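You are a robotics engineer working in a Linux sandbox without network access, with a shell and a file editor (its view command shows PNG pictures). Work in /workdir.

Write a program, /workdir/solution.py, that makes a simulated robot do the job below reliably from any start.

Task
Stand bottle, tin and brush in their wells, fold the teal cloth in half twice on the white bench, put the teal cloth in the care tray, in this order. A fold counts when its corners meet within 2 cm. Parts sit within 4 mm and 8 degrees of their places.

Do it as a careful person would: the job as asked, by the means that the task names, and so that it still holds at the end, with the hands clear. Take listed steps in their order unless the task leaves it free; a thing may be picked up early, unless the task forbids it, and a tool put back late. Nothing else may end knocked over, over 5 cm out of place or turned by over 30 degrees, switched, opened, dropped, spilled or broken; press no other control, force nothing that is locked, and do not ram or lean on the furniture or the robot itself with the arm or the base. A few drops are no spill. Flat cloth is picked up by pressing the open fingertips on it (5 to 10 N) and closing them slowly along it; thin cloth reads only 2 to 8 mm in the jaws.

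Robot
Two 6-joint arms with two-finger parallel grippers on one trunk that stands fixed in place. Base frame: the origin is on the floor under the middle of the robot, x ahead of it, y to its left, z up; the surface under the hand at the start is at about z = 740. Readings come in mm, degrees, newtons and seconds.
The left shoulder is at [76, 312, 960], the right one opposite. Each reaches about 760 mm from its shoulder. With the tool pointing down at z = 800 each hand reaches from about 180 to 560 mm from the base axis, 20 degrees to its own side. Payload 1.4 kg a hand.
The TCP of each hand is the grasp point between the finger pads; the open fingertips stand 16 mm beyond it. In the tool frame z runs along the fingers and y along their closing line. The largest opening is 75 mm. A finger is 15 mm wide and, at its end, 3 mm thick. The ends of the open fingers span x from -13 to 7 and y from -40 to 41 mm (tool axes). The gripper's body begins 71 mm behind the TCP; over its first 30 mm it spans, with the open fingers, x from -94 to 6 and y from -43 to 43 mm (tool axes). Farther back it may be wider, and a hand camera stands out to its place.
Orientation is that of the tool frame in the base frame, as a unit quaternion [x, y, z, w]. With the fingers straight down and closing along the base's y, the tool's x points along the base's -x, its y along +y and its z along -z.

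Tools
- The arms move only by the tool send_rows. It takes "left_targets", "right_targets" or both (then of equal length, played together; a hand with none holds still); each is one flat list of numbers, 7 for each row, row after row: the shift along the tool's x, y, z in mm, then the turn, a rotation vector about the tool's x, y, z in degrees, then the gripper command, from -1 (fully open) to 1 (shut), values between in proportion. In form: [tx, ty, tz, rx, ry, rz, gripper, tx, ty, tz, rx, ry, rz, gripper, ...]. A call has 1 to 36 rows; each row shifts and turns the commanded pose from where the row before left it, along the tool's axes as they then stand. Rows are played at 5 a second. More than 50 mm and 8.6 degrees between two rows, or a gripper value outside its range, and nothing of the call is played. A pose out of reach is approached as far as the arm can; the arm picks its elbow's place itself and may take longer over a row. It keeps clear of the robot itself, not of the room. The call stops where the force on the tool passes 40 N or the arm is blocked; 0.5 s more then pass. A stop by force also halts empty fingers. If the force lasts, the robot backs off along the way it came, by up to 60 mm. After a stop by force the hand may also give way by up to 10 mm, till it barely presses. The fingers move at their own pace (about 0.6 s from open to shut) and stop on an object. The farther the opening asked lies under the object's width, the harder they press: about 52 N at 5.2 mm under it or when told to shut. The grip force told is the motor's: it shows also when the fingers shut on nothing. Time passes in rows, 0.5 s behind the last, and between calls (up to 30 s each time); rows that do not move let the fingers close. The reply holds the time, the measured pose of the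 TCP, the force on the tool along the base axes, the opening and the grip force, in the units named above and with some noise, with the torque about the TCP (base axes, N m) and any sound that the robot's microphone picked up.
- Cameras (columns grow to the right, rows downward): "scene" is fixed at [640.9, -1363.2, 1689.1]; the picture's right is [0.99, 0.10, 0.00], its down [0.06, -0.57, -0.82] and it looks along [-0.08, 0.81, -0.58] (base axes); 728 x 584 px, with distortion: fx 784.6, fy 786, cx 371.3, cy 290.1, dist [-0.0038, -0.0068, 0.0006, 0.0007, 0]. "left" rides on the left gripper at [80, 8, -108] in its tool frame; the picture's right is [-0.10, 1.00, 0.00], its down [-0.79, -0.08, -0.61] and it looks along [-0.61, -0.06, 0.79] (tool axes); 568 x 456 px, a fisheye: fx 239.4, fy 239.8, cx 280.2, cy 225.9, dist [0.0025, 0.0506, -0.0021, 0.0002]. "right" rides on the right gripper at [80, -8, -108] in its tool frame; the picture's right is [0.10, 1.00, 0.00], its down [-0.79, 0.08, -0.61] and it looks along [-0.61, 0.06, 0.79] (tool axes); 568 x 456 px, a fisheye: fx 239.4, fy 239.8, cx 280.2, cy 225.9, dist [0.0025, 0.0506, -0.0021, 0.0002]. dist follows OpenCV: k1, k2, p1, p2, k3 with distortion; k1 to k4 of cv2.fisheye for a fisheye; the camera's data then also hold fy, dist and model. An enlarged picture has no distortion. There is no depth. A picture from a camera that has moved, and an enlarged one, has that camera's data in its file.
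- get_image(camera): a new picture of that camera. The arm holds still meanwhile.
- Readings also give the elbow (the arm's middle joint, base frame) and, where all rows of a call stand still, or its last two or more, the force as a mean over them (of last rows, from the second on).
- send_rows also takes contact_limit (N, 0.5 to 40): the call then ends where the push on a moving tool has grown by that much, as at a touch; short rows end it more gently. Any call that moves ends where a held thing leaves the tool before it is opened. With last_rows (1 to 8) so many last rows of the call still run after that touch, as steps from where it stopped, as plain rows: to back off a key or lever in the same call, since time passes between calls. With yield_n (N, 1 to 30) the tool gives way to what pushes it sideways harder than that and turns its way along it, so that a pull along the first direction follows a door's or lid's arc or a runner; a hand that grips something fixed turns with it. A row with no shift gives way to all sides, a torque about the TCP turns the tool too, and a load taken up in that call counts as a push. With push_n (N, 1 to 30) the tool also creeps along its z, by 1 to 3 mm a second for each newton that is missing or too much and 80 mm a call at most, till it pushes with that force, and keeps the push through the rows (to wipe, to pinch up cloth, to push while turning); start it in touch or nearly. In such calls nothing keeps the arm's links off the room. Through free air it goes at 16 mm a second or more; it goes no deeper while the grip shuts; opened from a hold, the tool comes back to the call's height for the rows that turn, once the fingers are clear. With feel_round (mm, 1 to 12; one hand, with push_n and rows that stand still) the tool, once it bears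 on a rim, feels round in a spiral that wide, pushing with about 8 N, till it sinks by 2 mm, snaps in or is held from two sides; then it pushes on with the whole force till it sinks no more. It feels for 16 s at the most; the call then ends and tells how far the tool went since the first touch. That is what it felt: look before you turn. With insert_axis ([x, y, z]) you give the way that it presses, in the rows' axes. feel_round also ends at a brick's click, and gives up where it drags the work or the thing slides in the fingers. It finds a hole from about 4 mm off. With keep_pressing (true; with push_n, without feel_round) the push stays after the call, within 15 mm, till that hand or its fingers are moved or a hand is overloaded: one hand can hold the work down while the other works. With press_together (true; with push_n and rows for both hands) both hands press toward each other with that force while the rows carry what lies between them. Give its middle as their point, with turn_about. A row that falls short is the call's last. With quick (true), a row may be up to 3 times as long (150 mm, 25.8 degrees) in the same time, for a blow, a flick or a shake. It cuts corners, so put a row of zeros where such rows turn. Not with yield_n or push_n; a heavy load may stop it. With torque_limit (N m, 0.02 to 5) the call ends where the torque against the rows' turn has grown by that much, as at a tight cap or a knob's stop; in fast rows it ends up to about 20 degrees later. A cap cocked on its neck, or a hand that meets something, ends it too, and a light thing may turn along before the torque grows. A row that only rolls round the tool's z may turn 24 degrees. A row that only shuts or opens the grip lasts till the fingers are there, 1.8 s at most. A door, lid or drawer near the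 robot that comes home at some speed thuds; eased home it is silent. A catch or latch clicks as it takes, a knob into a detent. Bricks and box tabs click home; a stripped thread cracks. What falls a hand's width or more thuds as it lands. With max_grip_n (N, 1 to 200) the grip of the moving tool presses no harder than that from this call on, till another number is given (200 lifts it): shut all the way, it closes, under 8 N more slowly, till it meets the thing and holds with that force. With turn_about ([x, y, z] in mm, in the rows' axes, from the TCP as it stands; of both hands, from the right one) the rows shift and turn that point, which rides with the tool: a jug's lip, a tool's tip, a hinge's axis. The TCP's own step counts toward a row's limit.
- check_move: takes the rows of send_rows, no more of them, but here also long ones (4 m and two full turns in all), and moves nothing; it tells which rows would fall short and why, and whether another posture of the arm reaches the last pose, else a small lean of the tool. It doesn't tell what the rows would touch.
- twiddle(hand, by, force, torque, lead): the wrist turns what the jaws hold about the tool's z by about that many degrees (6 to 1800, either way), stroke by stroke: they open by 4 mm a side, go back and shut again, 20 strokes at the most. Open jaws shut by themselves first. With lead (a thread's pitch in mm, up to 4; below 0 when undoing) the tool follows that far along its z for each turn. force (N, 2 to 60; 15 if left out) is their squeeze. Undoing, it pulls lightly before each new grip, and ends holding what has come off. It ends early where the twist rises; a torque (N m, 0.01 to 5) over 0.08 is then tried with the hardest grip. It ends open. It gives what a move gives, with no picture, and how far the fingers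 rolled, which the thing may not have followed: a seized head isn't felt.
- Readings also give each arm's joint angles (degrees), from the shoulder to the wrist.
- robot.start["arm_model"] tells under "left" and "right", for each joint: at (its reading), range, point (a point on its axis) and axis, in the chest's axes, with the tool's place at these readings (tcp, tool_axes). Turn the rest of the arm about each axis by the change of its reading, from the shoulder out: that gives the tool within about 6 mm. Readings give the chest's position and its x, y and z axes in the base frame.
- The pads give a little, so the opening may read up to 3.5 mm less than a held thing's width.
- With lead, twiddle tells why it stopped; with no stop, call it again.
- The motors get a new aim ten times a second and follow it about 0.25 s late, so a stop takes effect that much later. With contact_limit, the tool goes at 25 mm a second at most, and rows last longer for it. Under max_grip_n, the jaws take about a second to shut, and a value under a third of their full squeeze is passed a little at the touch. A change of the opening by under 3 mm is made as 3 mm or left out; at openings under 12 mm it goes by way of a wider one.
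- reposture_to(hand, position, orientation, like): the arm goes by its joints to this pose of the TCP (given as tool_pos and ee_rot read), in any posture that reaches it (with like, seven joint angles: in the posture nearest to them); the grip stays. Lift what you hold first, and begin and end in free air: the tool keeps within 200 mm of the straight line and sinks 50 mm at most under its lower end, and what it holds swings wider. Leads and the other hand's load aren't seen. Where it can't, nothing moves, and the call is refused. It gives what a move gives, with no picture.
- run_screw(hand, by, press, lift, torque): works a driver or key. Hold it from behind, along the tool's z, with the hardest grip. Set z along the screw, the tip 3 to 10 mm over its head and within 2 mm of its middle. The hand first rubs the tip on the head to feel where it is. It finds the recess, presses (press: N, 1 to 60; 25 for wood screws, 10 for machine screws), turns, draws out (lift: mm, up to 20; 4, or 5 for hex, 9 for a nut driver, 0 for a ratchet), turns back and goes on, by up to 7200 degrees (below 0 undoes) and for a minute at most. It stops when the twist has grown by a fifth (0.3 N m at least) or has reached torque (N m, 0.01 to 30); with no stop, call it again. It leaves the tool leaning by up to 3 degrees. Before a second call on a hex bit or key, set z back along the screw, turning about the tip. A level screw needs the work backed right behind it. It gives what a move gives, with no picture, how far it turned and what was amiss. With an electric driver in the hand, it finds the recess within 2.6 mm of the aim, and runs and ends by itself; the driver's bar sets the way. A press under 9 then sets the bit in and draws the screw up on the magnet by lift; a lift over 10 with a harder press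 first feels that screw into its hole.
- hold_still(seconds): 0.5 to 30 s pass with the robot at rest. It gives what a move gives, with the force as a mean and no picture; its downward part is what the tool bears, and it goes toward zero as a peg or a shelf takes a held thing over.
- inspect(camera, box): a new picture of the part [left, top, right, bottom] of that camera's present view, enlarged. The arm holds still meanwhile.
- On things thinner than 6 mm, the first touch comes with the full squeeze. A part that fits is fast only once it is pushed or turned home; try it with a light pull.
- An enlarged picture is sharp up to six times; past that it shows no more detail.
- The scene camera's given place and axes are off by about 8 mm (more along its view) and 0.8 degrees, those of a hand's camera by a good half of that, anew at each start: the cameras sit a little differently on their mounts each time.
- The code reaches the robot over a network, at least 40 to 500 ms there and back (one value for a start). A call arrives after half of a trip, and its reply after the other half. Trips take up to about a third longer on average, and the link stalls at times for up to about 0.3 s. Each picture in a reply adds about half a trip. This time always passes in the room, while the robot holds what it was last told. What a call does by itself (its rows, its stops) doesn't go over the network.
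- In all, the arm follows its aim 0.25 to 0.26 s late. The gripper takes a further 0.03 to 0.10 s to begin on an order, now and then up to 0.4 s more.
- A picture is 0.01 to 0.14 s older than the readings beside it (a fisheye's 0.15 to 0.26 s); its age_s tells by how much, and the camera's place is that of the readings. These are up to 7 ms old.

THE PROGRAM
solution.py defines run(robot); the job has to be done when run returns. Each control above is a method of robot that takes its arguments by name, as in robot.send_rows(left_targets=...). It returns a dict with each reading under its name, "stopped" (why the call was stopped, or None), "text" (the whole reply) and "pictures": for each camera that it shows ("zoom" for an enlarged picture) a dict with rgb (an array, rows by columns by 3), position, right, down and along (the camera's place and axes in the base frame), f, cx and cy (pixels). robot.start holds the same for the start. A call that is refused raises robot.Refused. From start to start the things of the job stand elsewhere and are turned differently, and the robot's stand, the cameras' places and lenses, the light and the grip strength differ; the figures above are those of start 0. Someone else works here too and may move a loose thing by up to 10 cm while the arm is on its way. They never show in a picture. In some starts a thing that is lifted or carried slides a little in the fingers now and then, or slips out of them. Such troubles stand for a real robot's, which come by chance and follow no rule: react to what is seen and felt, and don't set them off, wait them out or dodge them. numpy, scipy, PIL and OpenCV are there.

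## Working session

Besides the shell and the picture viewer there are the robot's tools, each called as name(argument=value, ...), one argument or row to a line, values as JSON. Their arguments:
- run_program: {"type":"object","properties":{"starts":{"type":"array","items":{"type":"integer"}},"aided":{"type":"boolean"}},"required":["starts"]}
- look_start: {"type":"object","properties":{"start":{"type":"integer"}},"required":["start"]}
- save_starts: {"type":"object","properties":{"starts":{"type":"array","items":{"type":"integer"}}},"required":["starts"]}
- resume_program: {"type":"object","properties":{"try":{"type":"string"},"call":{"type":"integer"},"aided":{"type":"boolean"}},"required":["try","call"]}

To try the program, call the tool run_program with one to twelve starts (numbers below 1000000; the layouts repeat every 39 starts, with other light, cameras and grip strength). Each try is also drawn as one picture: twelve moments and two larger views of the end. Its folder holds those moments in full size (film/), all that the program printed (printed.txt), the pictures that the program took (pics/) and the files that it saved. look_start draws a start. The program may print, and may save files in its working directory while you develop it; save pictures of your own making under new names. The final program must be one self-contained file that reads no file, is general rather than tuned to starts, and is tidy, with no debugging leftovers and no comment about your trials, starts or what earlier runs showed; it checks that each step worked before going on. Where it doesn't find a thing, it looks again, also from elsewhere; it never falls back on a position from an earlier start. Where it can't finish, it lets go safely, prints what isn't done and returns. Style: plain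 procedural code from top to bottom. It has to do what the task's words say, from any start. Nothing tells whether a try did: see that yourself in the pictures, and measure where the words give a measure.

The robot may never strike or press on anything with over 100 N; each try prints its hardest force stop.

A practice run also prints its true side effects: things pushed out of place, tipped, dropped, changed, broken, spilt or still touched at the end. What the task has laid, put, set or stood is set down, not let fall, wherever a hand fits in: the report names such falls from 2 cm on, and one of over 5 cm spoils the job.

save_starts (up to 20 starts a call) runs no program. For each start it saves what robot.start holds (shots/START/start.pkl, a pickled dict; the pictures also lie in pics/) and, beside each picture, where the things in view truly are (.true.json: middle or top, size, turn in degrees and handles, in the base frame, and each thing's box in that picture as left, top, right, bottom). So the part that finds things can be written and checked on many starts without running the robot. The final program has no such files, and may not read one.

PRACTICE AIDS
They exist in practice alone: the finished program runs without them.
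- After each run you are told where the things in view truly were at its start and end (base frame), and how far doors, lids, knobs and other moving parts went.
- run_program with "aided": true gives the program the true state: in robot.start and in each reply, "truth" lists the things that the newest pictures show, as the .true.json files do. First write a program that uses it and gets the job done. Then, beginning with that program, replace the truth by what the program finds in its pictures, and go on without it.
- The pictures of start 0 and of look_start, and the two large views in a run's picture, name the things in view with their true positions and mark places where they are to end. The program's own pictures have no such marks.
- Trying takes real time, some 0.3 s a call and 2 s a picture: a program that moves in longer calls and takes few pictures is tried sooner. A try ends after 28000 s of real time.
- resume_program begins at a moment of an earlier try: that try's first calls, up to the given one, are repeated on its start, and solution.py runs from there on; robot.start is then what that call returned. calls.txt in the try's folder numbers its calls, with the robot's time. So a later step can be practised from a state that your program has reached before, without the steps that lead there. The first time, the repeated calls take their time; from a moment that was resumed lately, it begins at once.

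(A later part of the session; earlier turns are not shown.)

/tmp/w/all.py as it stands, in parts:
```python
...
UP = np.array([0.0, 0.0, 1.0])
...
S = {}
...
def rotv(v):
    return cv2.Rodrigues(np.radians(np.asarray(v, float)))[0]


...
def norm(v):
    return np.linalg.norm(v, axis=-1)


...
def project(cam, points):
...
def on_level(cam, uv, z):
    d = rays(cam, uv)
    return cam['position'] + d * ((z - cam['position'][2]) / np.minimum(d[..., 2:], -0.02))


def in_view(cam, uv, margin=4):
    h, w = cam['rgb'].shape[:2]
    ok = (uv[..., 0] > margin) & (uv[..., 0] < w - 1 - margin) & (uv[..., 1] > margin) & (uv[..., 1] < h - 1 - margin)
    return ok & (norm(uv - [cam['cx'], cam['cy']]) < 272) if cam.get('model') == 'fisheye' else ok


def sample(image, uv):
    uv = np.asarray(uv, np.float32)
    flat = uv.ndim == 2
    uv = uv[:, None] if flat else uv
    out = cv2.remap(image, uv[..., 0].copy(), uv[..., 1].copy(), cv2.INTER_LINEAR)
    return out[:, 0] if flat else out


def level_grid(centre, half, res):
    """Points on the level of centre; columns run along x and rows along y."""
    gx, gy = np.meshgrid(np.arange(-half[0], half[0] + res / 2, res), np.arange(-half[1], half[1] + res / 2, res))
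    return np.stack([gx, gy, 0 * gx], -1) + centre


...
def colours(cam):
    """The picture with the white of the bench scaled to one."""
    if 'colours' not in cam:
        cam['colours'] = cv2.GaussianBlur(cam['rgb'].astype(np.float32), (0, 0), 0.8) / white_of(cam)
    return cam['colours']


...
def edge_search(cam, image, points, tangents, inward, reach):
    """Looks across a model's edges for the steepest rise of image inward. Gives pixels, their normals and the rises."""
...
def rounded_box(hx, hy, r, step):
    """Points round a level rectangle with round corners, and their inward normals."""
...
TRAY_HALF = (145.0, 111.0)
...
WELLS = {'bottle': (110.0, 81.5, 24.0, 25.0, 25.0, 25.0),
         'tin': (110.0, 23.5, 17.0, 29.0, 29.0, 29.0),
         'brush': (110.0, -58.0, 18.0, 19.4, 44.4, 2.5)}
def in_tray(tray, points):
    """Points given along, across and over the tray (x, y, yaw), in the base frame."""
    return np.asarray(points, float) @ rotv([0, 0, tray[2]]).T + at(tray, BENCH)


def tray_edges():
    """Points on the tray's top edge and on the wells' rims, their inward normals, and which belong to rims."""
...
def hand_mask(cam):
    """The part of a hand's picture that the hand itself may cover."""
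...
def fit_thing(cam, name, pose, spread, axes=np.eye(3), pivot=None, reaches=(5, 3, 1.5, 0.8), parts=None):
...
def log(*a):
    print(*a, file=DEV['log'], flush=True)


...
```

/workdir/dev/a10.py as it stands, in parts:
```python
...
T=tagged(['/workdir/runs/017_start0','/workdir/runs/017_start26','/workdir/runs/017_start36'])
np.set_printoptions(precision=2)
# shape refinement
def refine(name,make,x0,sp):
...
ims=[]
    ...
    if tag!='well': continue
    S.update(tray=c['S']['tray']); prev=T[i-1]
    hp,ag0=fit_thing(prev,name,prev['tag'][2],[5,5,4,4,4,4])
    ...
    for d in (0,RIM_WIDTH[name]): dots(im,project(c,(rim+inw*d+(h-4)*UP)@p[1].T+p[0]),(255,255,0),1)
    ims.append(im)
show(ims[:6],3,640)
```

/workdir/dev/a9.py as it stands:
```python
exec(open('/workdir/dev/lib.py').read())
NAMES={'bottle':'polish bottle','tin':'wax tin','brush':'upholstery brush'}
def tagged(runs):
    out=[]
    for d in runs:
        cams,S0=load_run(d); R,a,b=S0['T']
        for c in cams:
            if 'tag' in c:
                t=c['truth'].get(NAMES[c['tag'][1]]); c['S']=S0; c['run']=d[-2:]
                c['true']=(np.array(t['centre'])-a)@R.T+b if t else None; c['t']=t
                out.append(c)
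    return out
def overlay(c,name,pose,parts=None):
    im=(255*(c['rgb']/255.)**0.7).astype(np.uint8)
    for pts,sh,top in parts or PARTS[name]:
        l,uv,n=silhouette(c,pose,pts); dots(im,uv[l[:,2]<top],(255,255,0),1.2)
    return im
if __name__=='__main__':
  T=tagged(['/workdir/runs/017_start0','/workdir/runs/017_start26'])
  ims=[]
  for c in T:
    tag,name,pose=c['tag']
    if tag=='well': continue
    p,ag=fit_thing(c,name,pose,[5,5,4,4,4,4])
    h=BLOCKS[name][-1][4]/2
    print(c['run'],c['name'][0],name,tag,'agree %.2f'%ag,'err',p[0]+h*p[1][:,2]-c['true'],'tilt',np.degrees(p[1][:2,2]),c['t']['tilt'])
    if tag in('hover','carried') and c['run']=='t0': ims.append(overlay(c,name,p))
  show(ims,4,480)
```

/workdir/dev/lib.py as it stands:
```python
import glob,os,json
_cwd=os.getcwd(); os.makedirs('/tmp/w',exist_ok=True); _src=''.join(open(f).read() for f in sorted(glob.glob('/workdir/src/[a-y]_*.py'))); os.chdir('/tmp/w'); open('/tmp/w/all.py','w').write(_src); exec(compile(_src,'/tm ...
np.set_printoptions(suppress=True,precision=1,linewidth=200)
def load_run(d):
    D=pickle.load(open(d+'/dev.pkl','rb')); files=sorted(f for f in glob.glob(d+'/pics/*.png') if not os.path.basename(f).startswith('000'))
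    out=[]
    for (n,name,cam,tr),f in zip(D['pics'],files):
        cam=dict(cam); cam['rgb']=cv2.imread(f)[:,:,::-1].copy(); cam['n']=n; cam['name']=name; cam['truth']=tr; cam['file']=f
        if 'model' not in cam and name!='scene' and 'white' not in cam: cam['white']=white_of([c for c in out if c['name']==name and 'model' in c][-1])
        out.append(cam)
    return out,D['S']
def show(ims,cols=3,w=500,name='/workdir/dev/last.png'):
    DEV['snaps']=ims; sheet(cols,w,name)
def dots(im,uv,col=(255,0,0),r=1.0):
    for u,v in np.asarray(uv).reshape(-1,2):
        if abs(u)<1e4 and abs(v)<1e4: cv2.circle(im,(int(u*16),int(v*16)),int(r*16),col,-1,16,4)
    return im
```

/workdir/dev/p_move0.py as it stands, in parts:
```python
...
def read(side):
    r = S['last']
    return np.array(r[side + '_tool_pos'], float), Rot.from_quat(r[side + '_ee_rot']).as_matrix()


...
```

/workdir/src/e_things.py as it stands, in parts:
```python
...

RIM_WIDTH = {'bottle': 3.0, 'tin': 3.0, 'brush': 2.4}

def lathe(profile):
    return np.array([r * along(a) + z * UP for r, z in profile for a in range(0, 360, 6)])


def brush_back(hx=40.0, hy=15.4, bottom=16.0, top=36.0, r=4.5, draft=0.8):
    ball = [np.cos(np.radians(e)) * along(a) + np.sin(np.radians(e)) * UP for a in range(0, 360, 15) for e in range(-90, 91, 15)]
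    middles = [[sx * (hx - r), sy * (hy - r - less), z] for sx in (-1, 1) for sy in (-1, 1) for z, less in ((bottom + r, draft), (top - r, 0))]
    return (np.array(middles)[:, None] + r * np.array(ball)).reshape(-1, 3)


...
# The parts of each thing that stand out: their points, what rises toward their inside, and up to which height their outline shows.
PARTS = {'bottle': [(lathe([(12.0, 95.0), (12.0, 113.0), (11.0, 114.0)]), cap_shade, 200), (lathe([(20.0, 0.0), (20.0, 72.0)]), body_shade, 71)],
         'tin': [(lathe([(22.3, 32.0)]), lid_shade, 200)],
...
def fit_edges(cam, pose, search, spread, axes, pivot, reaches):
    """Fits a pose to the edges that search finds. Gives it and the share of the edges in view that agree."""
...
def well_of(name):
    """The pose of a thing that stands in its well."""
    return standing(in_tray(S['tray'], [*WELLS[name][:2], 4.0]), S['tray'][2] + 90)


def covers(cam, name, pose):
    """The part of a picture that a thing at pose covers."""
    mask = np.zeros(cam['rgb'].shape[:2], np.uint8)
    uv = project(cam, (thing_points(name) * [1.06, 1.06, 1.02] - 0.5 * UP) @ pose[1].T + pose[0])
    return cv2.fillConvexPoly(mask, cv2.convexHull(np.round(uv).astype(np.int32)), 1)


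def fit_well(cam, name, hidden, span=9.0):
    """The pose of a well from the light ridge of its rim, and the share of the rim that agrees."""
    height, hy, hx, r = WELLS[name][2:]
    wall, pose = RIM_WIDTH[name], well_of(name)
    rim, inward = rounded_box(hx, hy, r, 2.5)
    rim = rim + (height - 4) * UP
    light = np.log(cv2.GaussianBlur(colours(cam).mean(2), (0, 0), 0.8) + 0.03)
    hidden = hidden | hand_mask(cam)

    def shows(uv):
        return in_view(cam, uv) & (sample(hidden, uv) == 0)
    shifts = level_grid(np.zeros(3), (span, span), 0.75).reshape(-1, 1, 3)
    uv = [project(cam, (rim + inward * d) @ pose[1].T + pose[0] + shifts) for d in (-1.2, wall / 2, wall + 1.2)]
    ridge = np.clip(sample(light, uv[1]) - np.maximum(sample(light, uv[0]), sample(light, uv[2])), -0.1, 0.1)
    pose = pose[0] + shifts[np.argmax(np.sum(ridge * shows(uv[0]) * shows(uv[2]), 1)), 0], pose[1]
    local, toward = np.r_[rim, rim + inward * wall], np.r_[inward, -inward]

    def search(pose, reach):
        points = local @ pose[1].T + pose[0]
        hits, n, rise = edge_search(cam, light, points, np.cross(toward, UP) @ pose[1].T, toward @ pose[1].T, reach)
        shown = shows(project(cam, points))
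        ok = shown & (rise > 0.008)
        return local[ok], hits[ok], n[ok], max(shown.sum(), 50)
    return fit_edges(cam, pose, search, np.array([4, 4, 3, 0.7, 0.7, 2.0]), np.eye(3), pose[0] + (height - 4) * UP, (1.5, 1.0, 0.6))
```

View /workdir/dev/last.png

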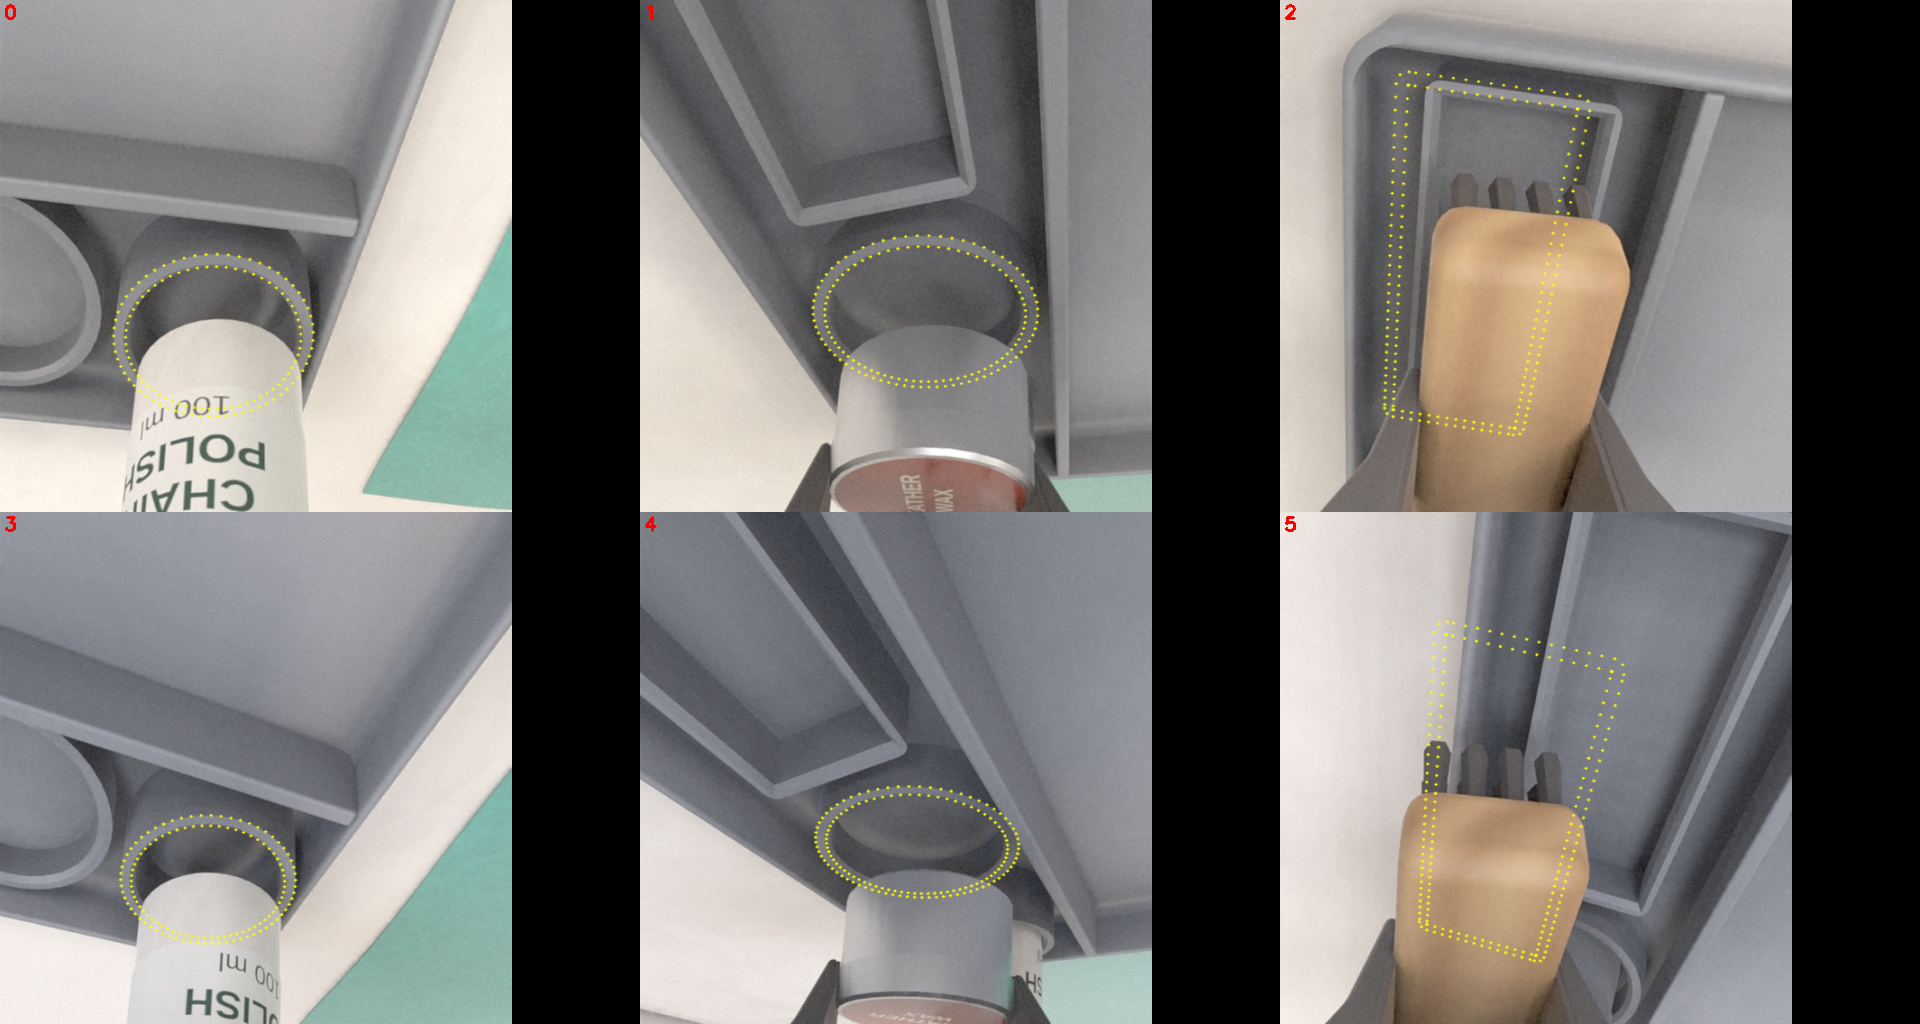

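```bash
cd /workdir; python3 - <<'E'
s=open('/workdir/src/e_things.py').read()
s=s.replace("def brush_back(hx=40.0, hy=15.4, bottom=16.0, top=36.0, r=4.5, draft=0.8):","def brush_back(hx=40.0, hy=15.2, bottom=16.3, top=36.0, r=5.3):")
s=s.replace("[[sx * (hx - r), sy * (hy - r - less), z] for sx in (-1, 1) for sy in (-1, 1) for z, less in ((bottom + r, draft), (top - r, 0))]","[[sx * (hx - r), sy * (hy - r), z] for sx in (-1, 1) for sy in (-1, 1) for z in (bottom + r, top - r)]")
s=s.replace("""[(lathe([(12.0, 95.0), (12.0, 113.0), (11.0, 114.0)]), cap_shade, 200), (lathe([(20.0, 0.0), (20.0, 72.0)]), body_shade, 71)],""","""[(lathe([(11.8, 96.1), (11.8, 112.7), (10.5, 114.0)]), cap_shade, 200),
                    (lathe([(19.3, 0.0), (20.3, 1.0), (20.3, 72.0)]), body_shade, 71)],""")
s=s.replace("""for d in (-1.2, wall / 2, wall + 1.2)]
    ridge = np.clip(sample(light, uv[1]) - np.maximum(sample(light, uv[0]), sample(light, uv[2])), -0.1, 0.1)
""","""for d in (-1.0, wall / 2, wall + 1.0)]
    outer, top, inner = (sample(light, x) for x in uv)
    ridge = np.clip(top - outer, -0.12, 0.12) + 0.5 * np.clip(top - inner, -0.12, 0.12)
""")
s=s.replace("RIM_WIDTH = {'bottle': 3.0, 'tin': 3.0, 'brush': 2.4}","RIM_WIDTH = {'bottle': 2.5, 'tin': 2.5, 'brush': 2.5}")
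open('/workdir/src/e_things.py','w').write(s)
s=open('/workdir/dev/a10.py').read()
a=s.index('# shape refinement'); b=s.index('ims=[]')
s=s[:a]+s[b:]
s=s.replace("S.update(tray=c['S']['tray']); prev=T[i-1]","""R,a,b=c['S']['T']; tt=c['truth']['care tray']; S.update(tray=np.r_[((np.array(tt['centre'])-a)@R.T+b)[:2]+[3,-3],c['S']['tray'][2]]); prev=T[i-1]""")
s=s.replace("    ims.append(im)","""    ims.append(im)
    light=np.log(colours(c).mean(2)+.03); hid=covers(c,name,hp)|hand_mask(c); o=[]
    for d,sg in((0,1),(RIM_WIDTH[name],-1)):
        P=(rim+inw*d+(h-4)*UP)@p[1].T+p[0]; hit,n,rise=edge_search(c,light,P,np.cross(inw,UP)@p[1].T,sg*inw@p[1].T,5)
        e=np.sum((on_level(c,hit,P[0,2])-P)*(inw@p[1].T),1); ok=(rise>.008)&(sample(hid,hit)==0); o.append(np.percentile(e[ok],[25,50,75])+d)
    print('      outer/inner',o)""")
open('/workdir/dev/a10.py','w').write(s)
E
python3 dev/a10.py
```

```text
t0 bottle agree 0.83 err well [0.29 0.59 1.05] err item [1.1  0.96 0.85] diff [-0.81 -0.37  0.2 ] view [ 0.6   0.07 -0.8 ] [0.08 0.36]
      outer/inner [array([-0.06,  0.05,  0.09]), array([2.49, 2.69, 3.07])]
t0 tin agree 0.96 err well [ 0.72  0.8  -0.19] err item [1.5  2.95 0.49] diff [-0.78 -2.16 -0.68] view [ 0.18  0.71 -0.68] [0.01 0.19]
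      outer/inner [array([-0.  ,  0.07,  0.12]), array([2.49, 2.61, 2.69])]
t0 brush agree 0.47 err well [ 6.96 -7.5   1.28] err item [ 1.34 -2.16  2.98] diff [ 5.62 -5.34 -1.7 ] view [ 0.03  0.43 -0.9 ] [0.21 0.22]
      outer/inner [array([-0.28, -0.11,  0.39]), array([2.36, 2.59, 2.79])]
26 bottle agree 0.86 err well [0.38 0.15 1.17] err item [1.07 0.81 0.76] diff [-0.68 -0.66  0.42] view [ 0.66  0.21 -0.72] [0.04 0.29]
      outer/inner [array([-0.05,  0.05,  0.11]), array([2.51, 2.66, 2.83])]
26 tin agree 0.87 err well [ 0.13 -1.21 -1.03] err item [0.69 0.41 0.17] diff [-0.56 -1.62 -1.2 ] view [ 0.41  0.72 -0.57] [0.15 0.06]
      outer/inner [array([0.01, 0.06, 0.11]), array([2.51, 2.58, 2.66])]
26 brush agree 0.50 err well [-0.73 -1.77 -1.46] err item [ 0.24 -3.63  0.04] diff [-0.96  1.86 -1.5 ] view [-0.02  0.45 -0.89] [ 0.03 -0.59]
      outer/inner [array([-0.14,  0.06,  0.1 ]), array([1.71, 1.75, 2.57])]
36 bottle agree 0.84 err well [-0.26 -0.21  1.42] err item [-0.24 -0.08  0.97] diff [-0.02 -0.13  0.44] view [ 0.59  0.07 -0.8 ] [0.17 0.36]
      outer/inner [array([0.02, 0.09, 0.15]), array([2.47, 2.63, 3.15])]
36 tin agree 0.92 err well [-0.41 -0.46 -1.02] err item [ 0.46 -0.61 -6.18] diff [-0.88  0.15  5.16] view [ 0.39  0.66 -0.65] [0.06 0.04]
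      outer/inner [array([0.  , 0.05, 0.09]), array([2.45, 2.51, 2.65])]
36 brush agree 0.56 err well [-0.03 -0.47 -0.06] err item [ 1.28 -1.12  1.93] diff [-1.31  0.65 -1.99] view [ 0.02  0.26 -0.97] [-0.01 -0.  ]
      outer/inner [array([-0.56, -0.02,  0.01]), array([1.62, 2.45, 2.5 ])]
```

```bash
cd /workdir; cat > dev/a11.py <<'E'
__name__='x'
exec(open('/workdir/dev/a9.py').read())
T=tagged(['/workdir/runs/017_start0','/workdir/runs/017_start26','/workdir/runs/017_start36'])
ims=[]
for i,c in enumerate(T):
    tag,name,pose=c['tag']
    if tag!='well' or name=='bottle': continue
    R,a,b=c['S']['T']; tt=c['truth']['care tray']; S.update(tray=np.r_[((np.array(tt['centre'])-a)@R.T+b)[:2],c['S']['tray'][2]+tt['yaw']+90])
    l=np.log(colours(c).mean(2)+.03); lo,hi=np.percentile(l[l<np.log(.6)],[1,99]); im=np.dstack([np.clip((l-lo)/(hi-lo)*255,0,255).astype(np.uint8)]*3).copy()
    loc,inw,rim=tray_edges(); dots(im,project(c,in_tray(S['tray'],loc)),(255,0,0),1.2)
    for x in (72,75): dots(im,project(c,in_tray(S['tray'],[[x,y,24] for y in range(-108,109,4)])),(0,255,0),1.2)
    ims.append(im)
show(ims,3,640)
E
python3 dev/a11.py
```

```text
(no output)
```

View /workdir/dev/last.png

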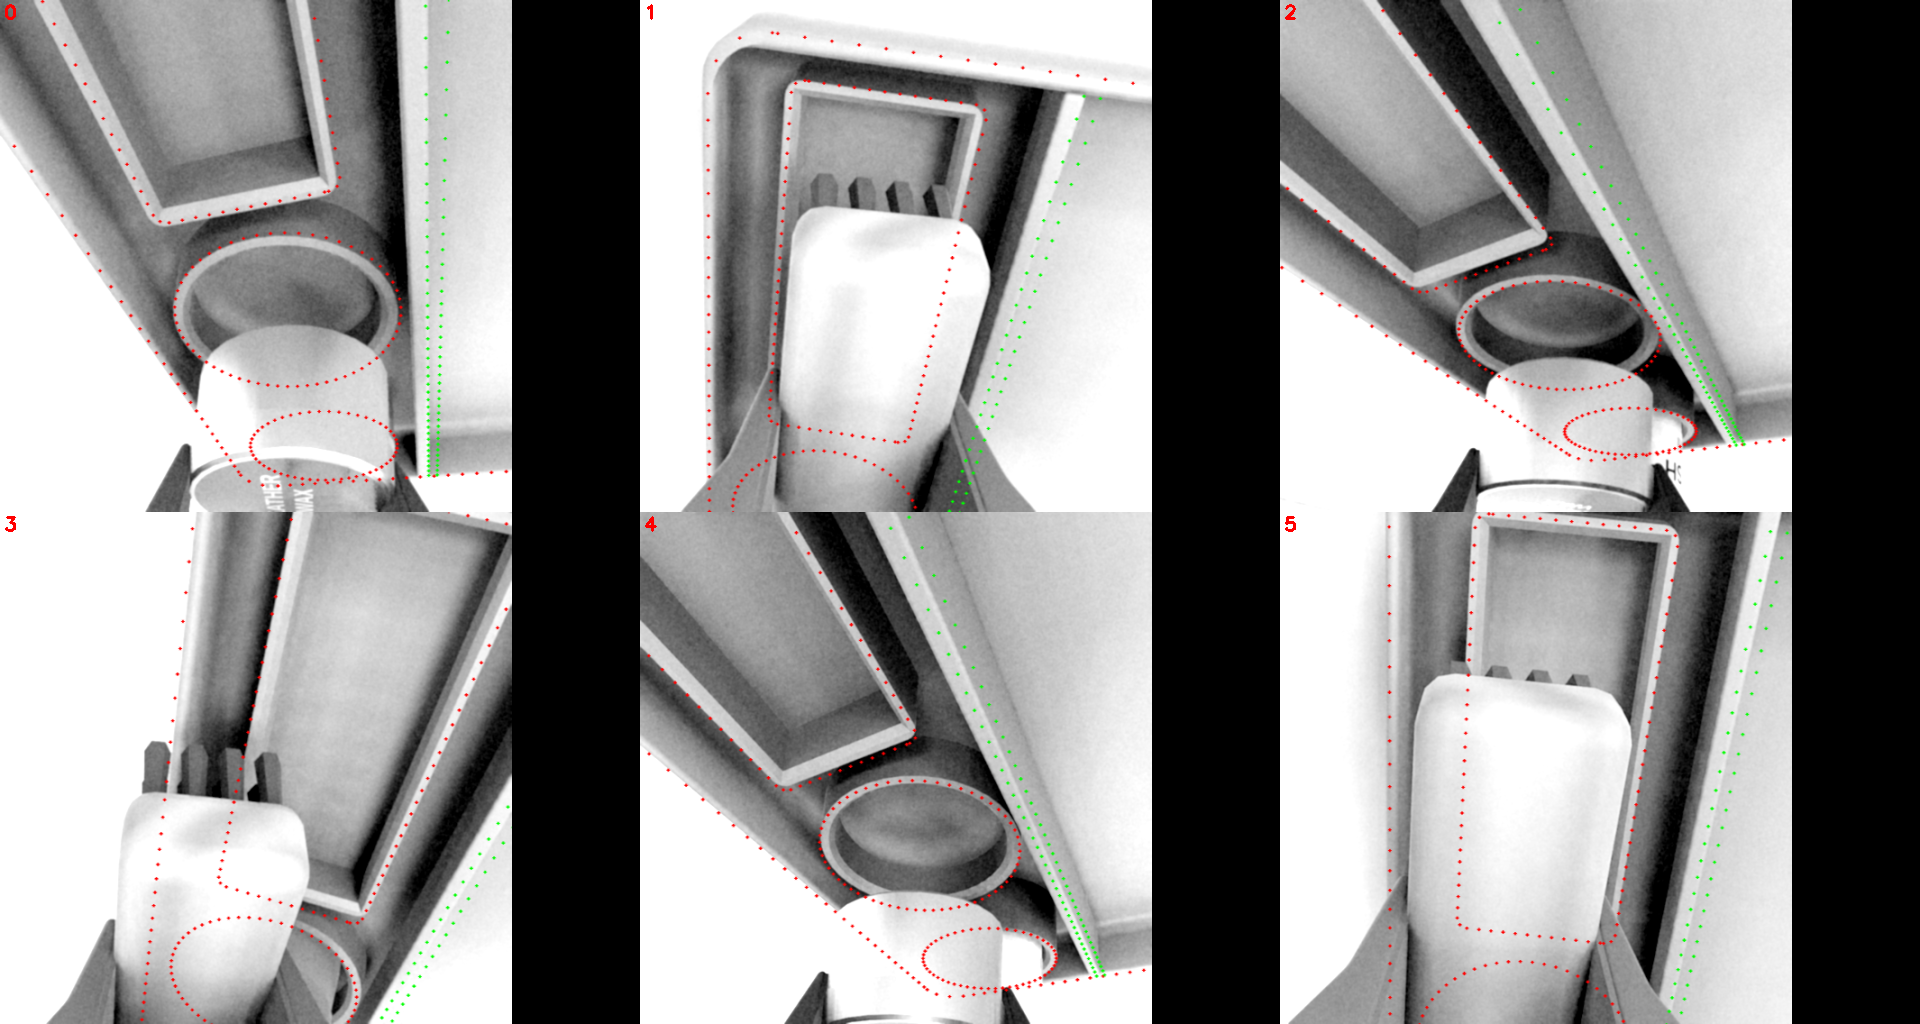

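```bash
cd /workdir; python3 - <<'E'
s=open('/workdir/src/e_things.py').read()
a=s.index('def fit_well')
s=s[:a]+'''def rim_of(name):
    """Points on both edges of a well's rim, in the tray's frame, and the directions in which the rim lies from them."""
    x, y, z, hx, hy, r = WELLS[name]
    rim, inward = rounded_box(hx, hy, r, 2.5)
    return np.r_[rim, rim + 2.5 * inward] + [x, y, z], np.r_[inward, -inward]


def tray_ridges():
    """The same for all the light ridges of the tray."""
    wall, inward = rounded_box(TRAY_HALF[0] - 5, TRAY_HALF[1] - 5, 7.0, 2.5)
    divider = np.array([[77.5, y, 24.0] for y in np.arange(-104, 105, 2.5)])
    parts = [rim_of(name) for name in WELLS] + [(wall + 23.5 * UP, -inward), (divider, np.tile([-1.0, 0, 0], (len(divider), 1)))]
    return [np.concatenate(column) for column in zip(*parts)]


def fit_well(cam, name, hidden, span=9.0):
    """The pose of a well from the light ridge of its rim, and the share of the rim that agrees."""
    light = np.log(cv2.GaussianBlur(colours(cam).mean(2), (0, 0), 0.8) + 0.03)
    hidden, well = hidden | hand_mask(cam), well_of(name)

    def shows(uv):
        return in_view(cam, uv) & (sample(hidden, uv) == 0)
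    points, toward = tray_ridges()
    near = norm(points[:, :2] - WELLS[name][:2]) < 62
    shifts = level_grid(np.zeros(3), (span, span), 0.75).reshape(-1, 1, 3)
    on, off = (project(cam, in_tray(S['tray'], points[near] + d * toward[near]) + shifts) for d in (1.2, -1.2))
    rises = np.clip(sample(light, on) - sample(light, off), -0.12, 0.12) * shows(on) * shows(off)
    shift = shifts[np.argmax(rises.sum(1)), 0]
    points, toward = rim_of(name)
    local, toward = (in_tray(S['tray'], points) - well[0]) @ well[1], toward @ rotv([0, 0, 90])

    def search(pose, reach):
        points = local @ pose[1].T + pose[0]
        hits, n, rise = edge_search(cam, light, points, np.cross(toward, UP) @ pose[1].T, toward @ pose[1].T, reach)
        shown = shows(project(cam, points))
        ok = shown & (rise > 0.008)
        return local[ok], hits[ok], n[ok], max(shown.sum(), 50)
    return fit_edges(cam, (well[0] + shift, well[1]), search, np.array([4, 4, 3, 0.7, 0.7, 2.0]), np.eye(3),
                     well[0] + local.mean(0)[2] * UP, (1.5, 1.0, 0.6))
'''
s=s.replace("RIM_WIDTH = {'bottle': 2.5, 'tin': 2.5, 'brush': 2.5}\n\n\n","")
open('/workdir/src/e_things.py','w').write(s)
s=open('/workdir/dev/a10.py').read()
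s=s.replace('RIM_WIDTH[name]','2.5')
open('/workdir/dev/a10.py','w').write(s)
E
python3 dev/a10.py
```

```text
t0 bottle agree 0.84 err well [0.27 0.58 1.05] err item [1.1  0.96 0.85] diff [-0.83 -0.38  0.2 ] view [ 0.6   0.07 -0.8 ] [0.1  0.38]
      outer/inner [array([-0.06,  0.06,  0.1 ]), array([2.49, 2.7 , 3.07])]
t0 tin agree 0.96 err well [ 0.72  0.79 -0.19] err item [1.5  2.95 0.49] diff [-0.78 -2.16 -0.68] view [ 0.18  0.71 -0.68] [0.02 0.19]
      outer/inner [array([-0.  ,  0.07,  0.12]), array([2.49, 2.61, 2.69])]
t0 brush agree 0.61 err well [ 1.29 -6.93 -0.32] err item [ 1.34 -2.16  2.98] diff [-0.05 -4.77 -3.3 ] view [ 0.    0.43 -0.9 ] [ 0.03 -0.04]
      outer/inner [array([-0.37, -0.03,  0.02]), array([2.5 , 2.52, 2.58])]
26 bottle agree 0.86 err well [0.38 0.16 1.17] err item [1.07 0.81 0.76] diff [-0.68 -0.66  0.41] view [ 0.66  0.21 -0.72] [0.04 0.28]
      outer/inner [array([-0.06,  0.04,  0.11]), array([2.51, 2.66, 2.83])]
26 tin agree 0.87 err well [ 0.13 -1.2  -1.03] err item [0.69 0.41 0.17] diff [-0.56 -1.61 -1.2 ] view [ 0.41  0.72 -0.57] [0.15 0.05]
      outer/inner [array([-0.  ,  0.06,  0.1 ]), array([2.51, 2.57, 2.65])]
26 brush agree 0.50 err well [-0.73 -1.77 -1.46] err item [ 0.24 -3.63  0.04] diff [-0.96  1.86 -1.5 ] view [-0.02  0.45 -0.89] [ 0.02 -0.59]
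      outer/inner [array([-0.14,  0.06,  0.1 ]), array([1.71, 1.75, 2.57])]
36 bottle agree 0.84 err well [-0.27 -0.21  1.42] err item [-0.24 -0.08  0.97] diff [-0.03 -0.13  0.45] view [ 0.59  0.07 -0.8 ] [0.17 0.36]
      outer/inner [array([0.02, 0.09, 0.15]), array([2.47, 2.63, 3.15])]
36 tin agree 0.91 err well [-0.43 -0.48 -1.01] err item [ 0.46 -0.61 -6.18] diff [-0.89  0.13  5.17] view [ 0.39  0.66 -0.65] [0.06 0.05]
      outer/inner [array([0.  , 0.06, 0.1 ]), array([2.45, 2.51, 2.65])]
36 brush agree 0.56 err well [-0.03 -0.47 -0.05] err item [ 1.28 -1.12  1.93] diff [-1.31  0.65 -1.98] view [ 0.02  0.26 -0.97] [-0.01 -0.  ]
      outer/inner [array([-0.56, -0.02,  0.01]), array([1.62, 2.45, 2.5 ])]
```

```bash
cd /workdir; cat > dev/a11.py <<'E'
__name__='x'
exec(open('/workdir/dev/a9.py').read())
T=tagged(['/workdir/runs/017_start0'])
for i,c in enumerate(T):
    tag,name,pose=c['tag']
    if tag!='well' or name!='brush': continue
    R,a,b=c['S']['T']; tt=c['truth']['care tray']; S.update(tray=np.r_[((np.array(tt['centre'])-a)@R.T+b)[:2],c['S']['tray'][2]])
    light=np.log(colours(c).mean(2)+.03)
    ys=np.arange(-115,-92,.5)
    for x in (100,110,120): print(x,np.round(100*sample(light,project(c,in_tray(S['tray'],[[x,y,18] for y in ys])))).astype(int))
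    print(ys)
    hp,_=fit_thing(T[i-1],name,T[i-1]['tag'][2],[5,5,4,4,4,4])
    for d in ([0,0],[3,-3],[-3,3],[3,3]):
        S['tray'][:2]+=d; p,ag=fit_well(c,name,covers(c,name,hp)); S['tray'][:2]-=d; print(d,p[0]-well_of(name)[0],ag)
E
python3 dev/a11.py
```

```text
100 [ -37  -43  -45  -48  -60  -64  -67  -69  -65  -60  -60  -52  -46  -52  -68  -91 -127 -184 -179 -188 -184 -176 -176 -164 -163 -151  -78  -72  -72 -110 -119 -140 -158 -155 -145 -147 -141 -138 -136
 -133 -132 -132 -138 -136 -133 -133]
110 [ -40  -43  -44  -46  -60  -65  -67  -68  -67  -65  -59  -53  -49  -55  -69  -92 -136 -182 -181 -183 -184 -180 -175 -173 -167 -150  -78  -71  -74 -111 -115 -130 -126 -125 -118 -112 -107 -107 -108
 -108 -105 -104 -103 -103 -105 -106]
120 [ -41  -45  -48  -47  -57  -65  -68  -69  -68  -66  -63  -56  -55  -58  -69  -94 -134 -179 -182 -188 -188 -182 -181 -171 -166 -142  -71  -70  -70 -105 -107 -131 -134 -125 -119 -112 -109 -109 -109
 -108 -112 -113 -110 -109 -109 -106]
[-115.  -114.5 -114.  -113.5 -113.  -112.5 -112.  -111.5 -111.  -110.5 -110.  -109.5 -109.  -108.5 -108.  -107.5 -107.  -106.5 -106.  -105.5 -105.  -104.5 -104.  -103.5 -103.  -102.5 -102.  -101.5
 -101.  -100.5 -100.   -99.5  -99.   -98.5  -98.   -97.5  -97.   -96.5  -96.   -95.5  -95.   -94.5  -94.   -93.5  -93.   -92.5]
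[0, 0] [ 1.  -7.4  1.3] 0.5833333333333334
[3, -3] [ 1.3 -7.  -0.3] 0.611764705882353
[-3, 3] [ 0.9 -0.6  2.4] 0.7534246575342466
[3, 3] [ 7.6 -0.1 -2.5] 0.46464646464646464
```

```bash
cd /workdir; python3 - <<'E'
s=open('/workdir/src/e_things.py').read()
old=s[s.index("    near = norm(points[:, :2] - WELLS"):s.index("    points, toward = rim_of(name)\n    local")]
new='''    near = (norm(points[:, :2] - WELLS[name][:2]) < 62) & shows(project(cam, in_tray(S['tray'], points)))
    if near.sum() < 30:
        return well, 0.0
    shifts = np.concatenate([level_grid(z * UP, (span, span), 0.6).reshape(-1, 1, 3) for z in (-2.0, 0.0, 2.0)])
    on, off = (project(cam, in_tray(S['tray'], points[near] + d * toward[near]) + shifts) for d in (0.9, -0.9))
    shown = shows(on) & shows(off)
    rises = np.tanh(3 * (sample(light, on) - sample(light, off))) * shown
    shift = shifts[np.argmax(rises.sum(1) / (shown.sum(1) + 0.2 * near.sum())), 0]
'''
s=s.replace(old,new)
s=s.replace("rim + 2.5 * inward]","rim + (1.7 if name == 'brush' else 2.55) * inward]")
open('/workdir/src/e_things.py','w').write(s)
E
python3 dev/a11.py | tail -4; python3 dev/a10.py | grep -v outer
```

```text
[0, 0] [ 0.9 -8.   2.5] 0.6923076923076923
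[3, -3] [ 0.9 -8.   2.5] 0.6923076923076923
[-3, 3] [ 0.8 -0.8  2.7] 0.9493670886075949
[3, 3] [ 0.8 -0.8  2.7] 0.9493670886075949
t0 bottle agree 0.84 err well [0.12 0.57 1.21] err item [1.1  0.96 0.85] diff [-0.98 -0.39  0.36] view [ 0.6   0.07 -0.8 ] [0.15 0.37]
t0 tin agree 0.96 err well [ 0.7   0.73 -0.12] err item [1.5  2.95 0.49] diff [-0.8  -2.23 -0.62] view [ 0.18  0.71 -0.68] [0.04 0.17]
t0 brush agree 0.69 err well [ 0.9  -7.9   2.53] err item [ 1.34 -2.16  2.98] diff [-0.44 -5.74 -0.44] view [ 0.    0.43 -0.9 ] [0.26 0.18]
26 bottle agree 0.90 err well [0.22 0.11 1.31] err item [1.07 0.81 0.76] diff [-0.85 -0.7   0.55] view [ 0.66  0.21 -0.72] [0.09 0.28]
26 tin agree 0.86 err well [ 0.09 -1.29 -0.98] err item [0.69 0.41 0.17] diff [-0.6  -1.7  -1.15] view [ 0.41  0.72 -0.57] [0.15 0.07]
26 brush agree 0.93 err well [-0.22 -3.83  1.43] err item [ 0.24 -3.63  0.04] diff [-0.46 -0.2   1.39] view [-0.02  0.45 -0.89] [-0.07  0.15]
36 bottle agree 0.84 err well [-0.42 -0.22  1.6 ] err item [-0.24 -0.08  0.97] diff [-0.18 -0.14  0.63] view [ 0.59  0.07 -0.8 ] [0.22 0.37]
36 tin agree 0.91 err well [-0.43 -0.5  -0.98] err item [ 0.46 -0.61 -6.18] diff [-0.89  0.11  5.2 ] view [ 0.39  0.66 -0.65] [0.04 0.01]
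36 brush agree 0.94 err well [ 0.33 -1.29  4.3 ] err item [ 1.28 -1.12  1.93] diff [-0.96 -0.17  2.37] view [ 0.02  0.26 -0.97] [-0.01  0.02]
```

```bash
cd /workdir; cat >> dev/a11.py <<'E'
    cam=c; hidden=covers(c,name,hp)|hand_mask(c)
    shows=lambda uv: in_view(cam, uv) & (sample(hidden, uv) == 0)
    points, toward = tray_ridges()
    near = (norm(points[:, :2] - WELLS[name][:2]) < 62) & shows(project(cam, in_tray(S['tray'], points)))
    shifts=np.array([[0.9,y,2.0] for y in np.arange(-10,3,.6)])[:,None]
    on, off = (project(cam, in_tray(S['tray'], points[near] + d * toward[near]) + shifts) for d in (0.9, -0.9))
    shown = shows(on) & shows(off); rises = np.tanh(3 * (sample(light, on) - sample(light, off))) * shown
    end=abs(toward[near][:,1])>.5
    for s,r,sh in zip(shifts,rises,shown): print(s[0],r[end].sum().round(1),r[~end].sum().round(1),sh.sum(),end.sum())
E
python3 dev/a11.py | tail -22
```

```text
[  0.9 -10.    2. ] -4.8 40.3 129 62
[ 0.9 -9.4  2. ] 8.5 43.7 131 62
[ 0.9 -8.8  2. ] 22.5 42.1 134 62
[ 0.9 -8.2  2. ] 38.4 44.2 134 62
[ 0.9 -7.6  2. ] 29.7 44.4 134 62
[ 0.9 -7.   2. ] 10.1 47.8 134 62
[ 0.9 -6.4  2. ] -6.4 46.6 134 62
[ 0.9 -5.8  2. ] -17.8 48.7 134 62
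[ 0.9 -5.2  2. ] -22.5 48.7 134 62
[ 0.9 -4.6  2. ] -8.7 51.8 134 62
[ 0.9 -4.   2. ] 12.8 51.8 134 62
[ 0.9 -3.4  2. ] 19.9 50.6 133 62
[ 0.9 -2.8  2. ] 12.9 49.3 133 62
[ 0.9 -2.2  2. ] 10.2 51.1 133 62
[ 0.9 -1.6  2. ] -8.9 54.1 133 62
[ 0.9 -1.   2. ] 25.9 54.5 132 62
[ 0.9 -0.4  2. ] 22.1 54.6 132 62
[0.9 0.2 2. ] 20.7 53.2 131 62
[0.9 0.8 2. ] -19.3 52.1 130 62
[0.9 1.4 2. ] -26.8 50.2 128 62
[0.9 2.  2. ] -31.3 50.3 127 62
[0.9 2.6 2. ] -6.2 49.2 126 62
```

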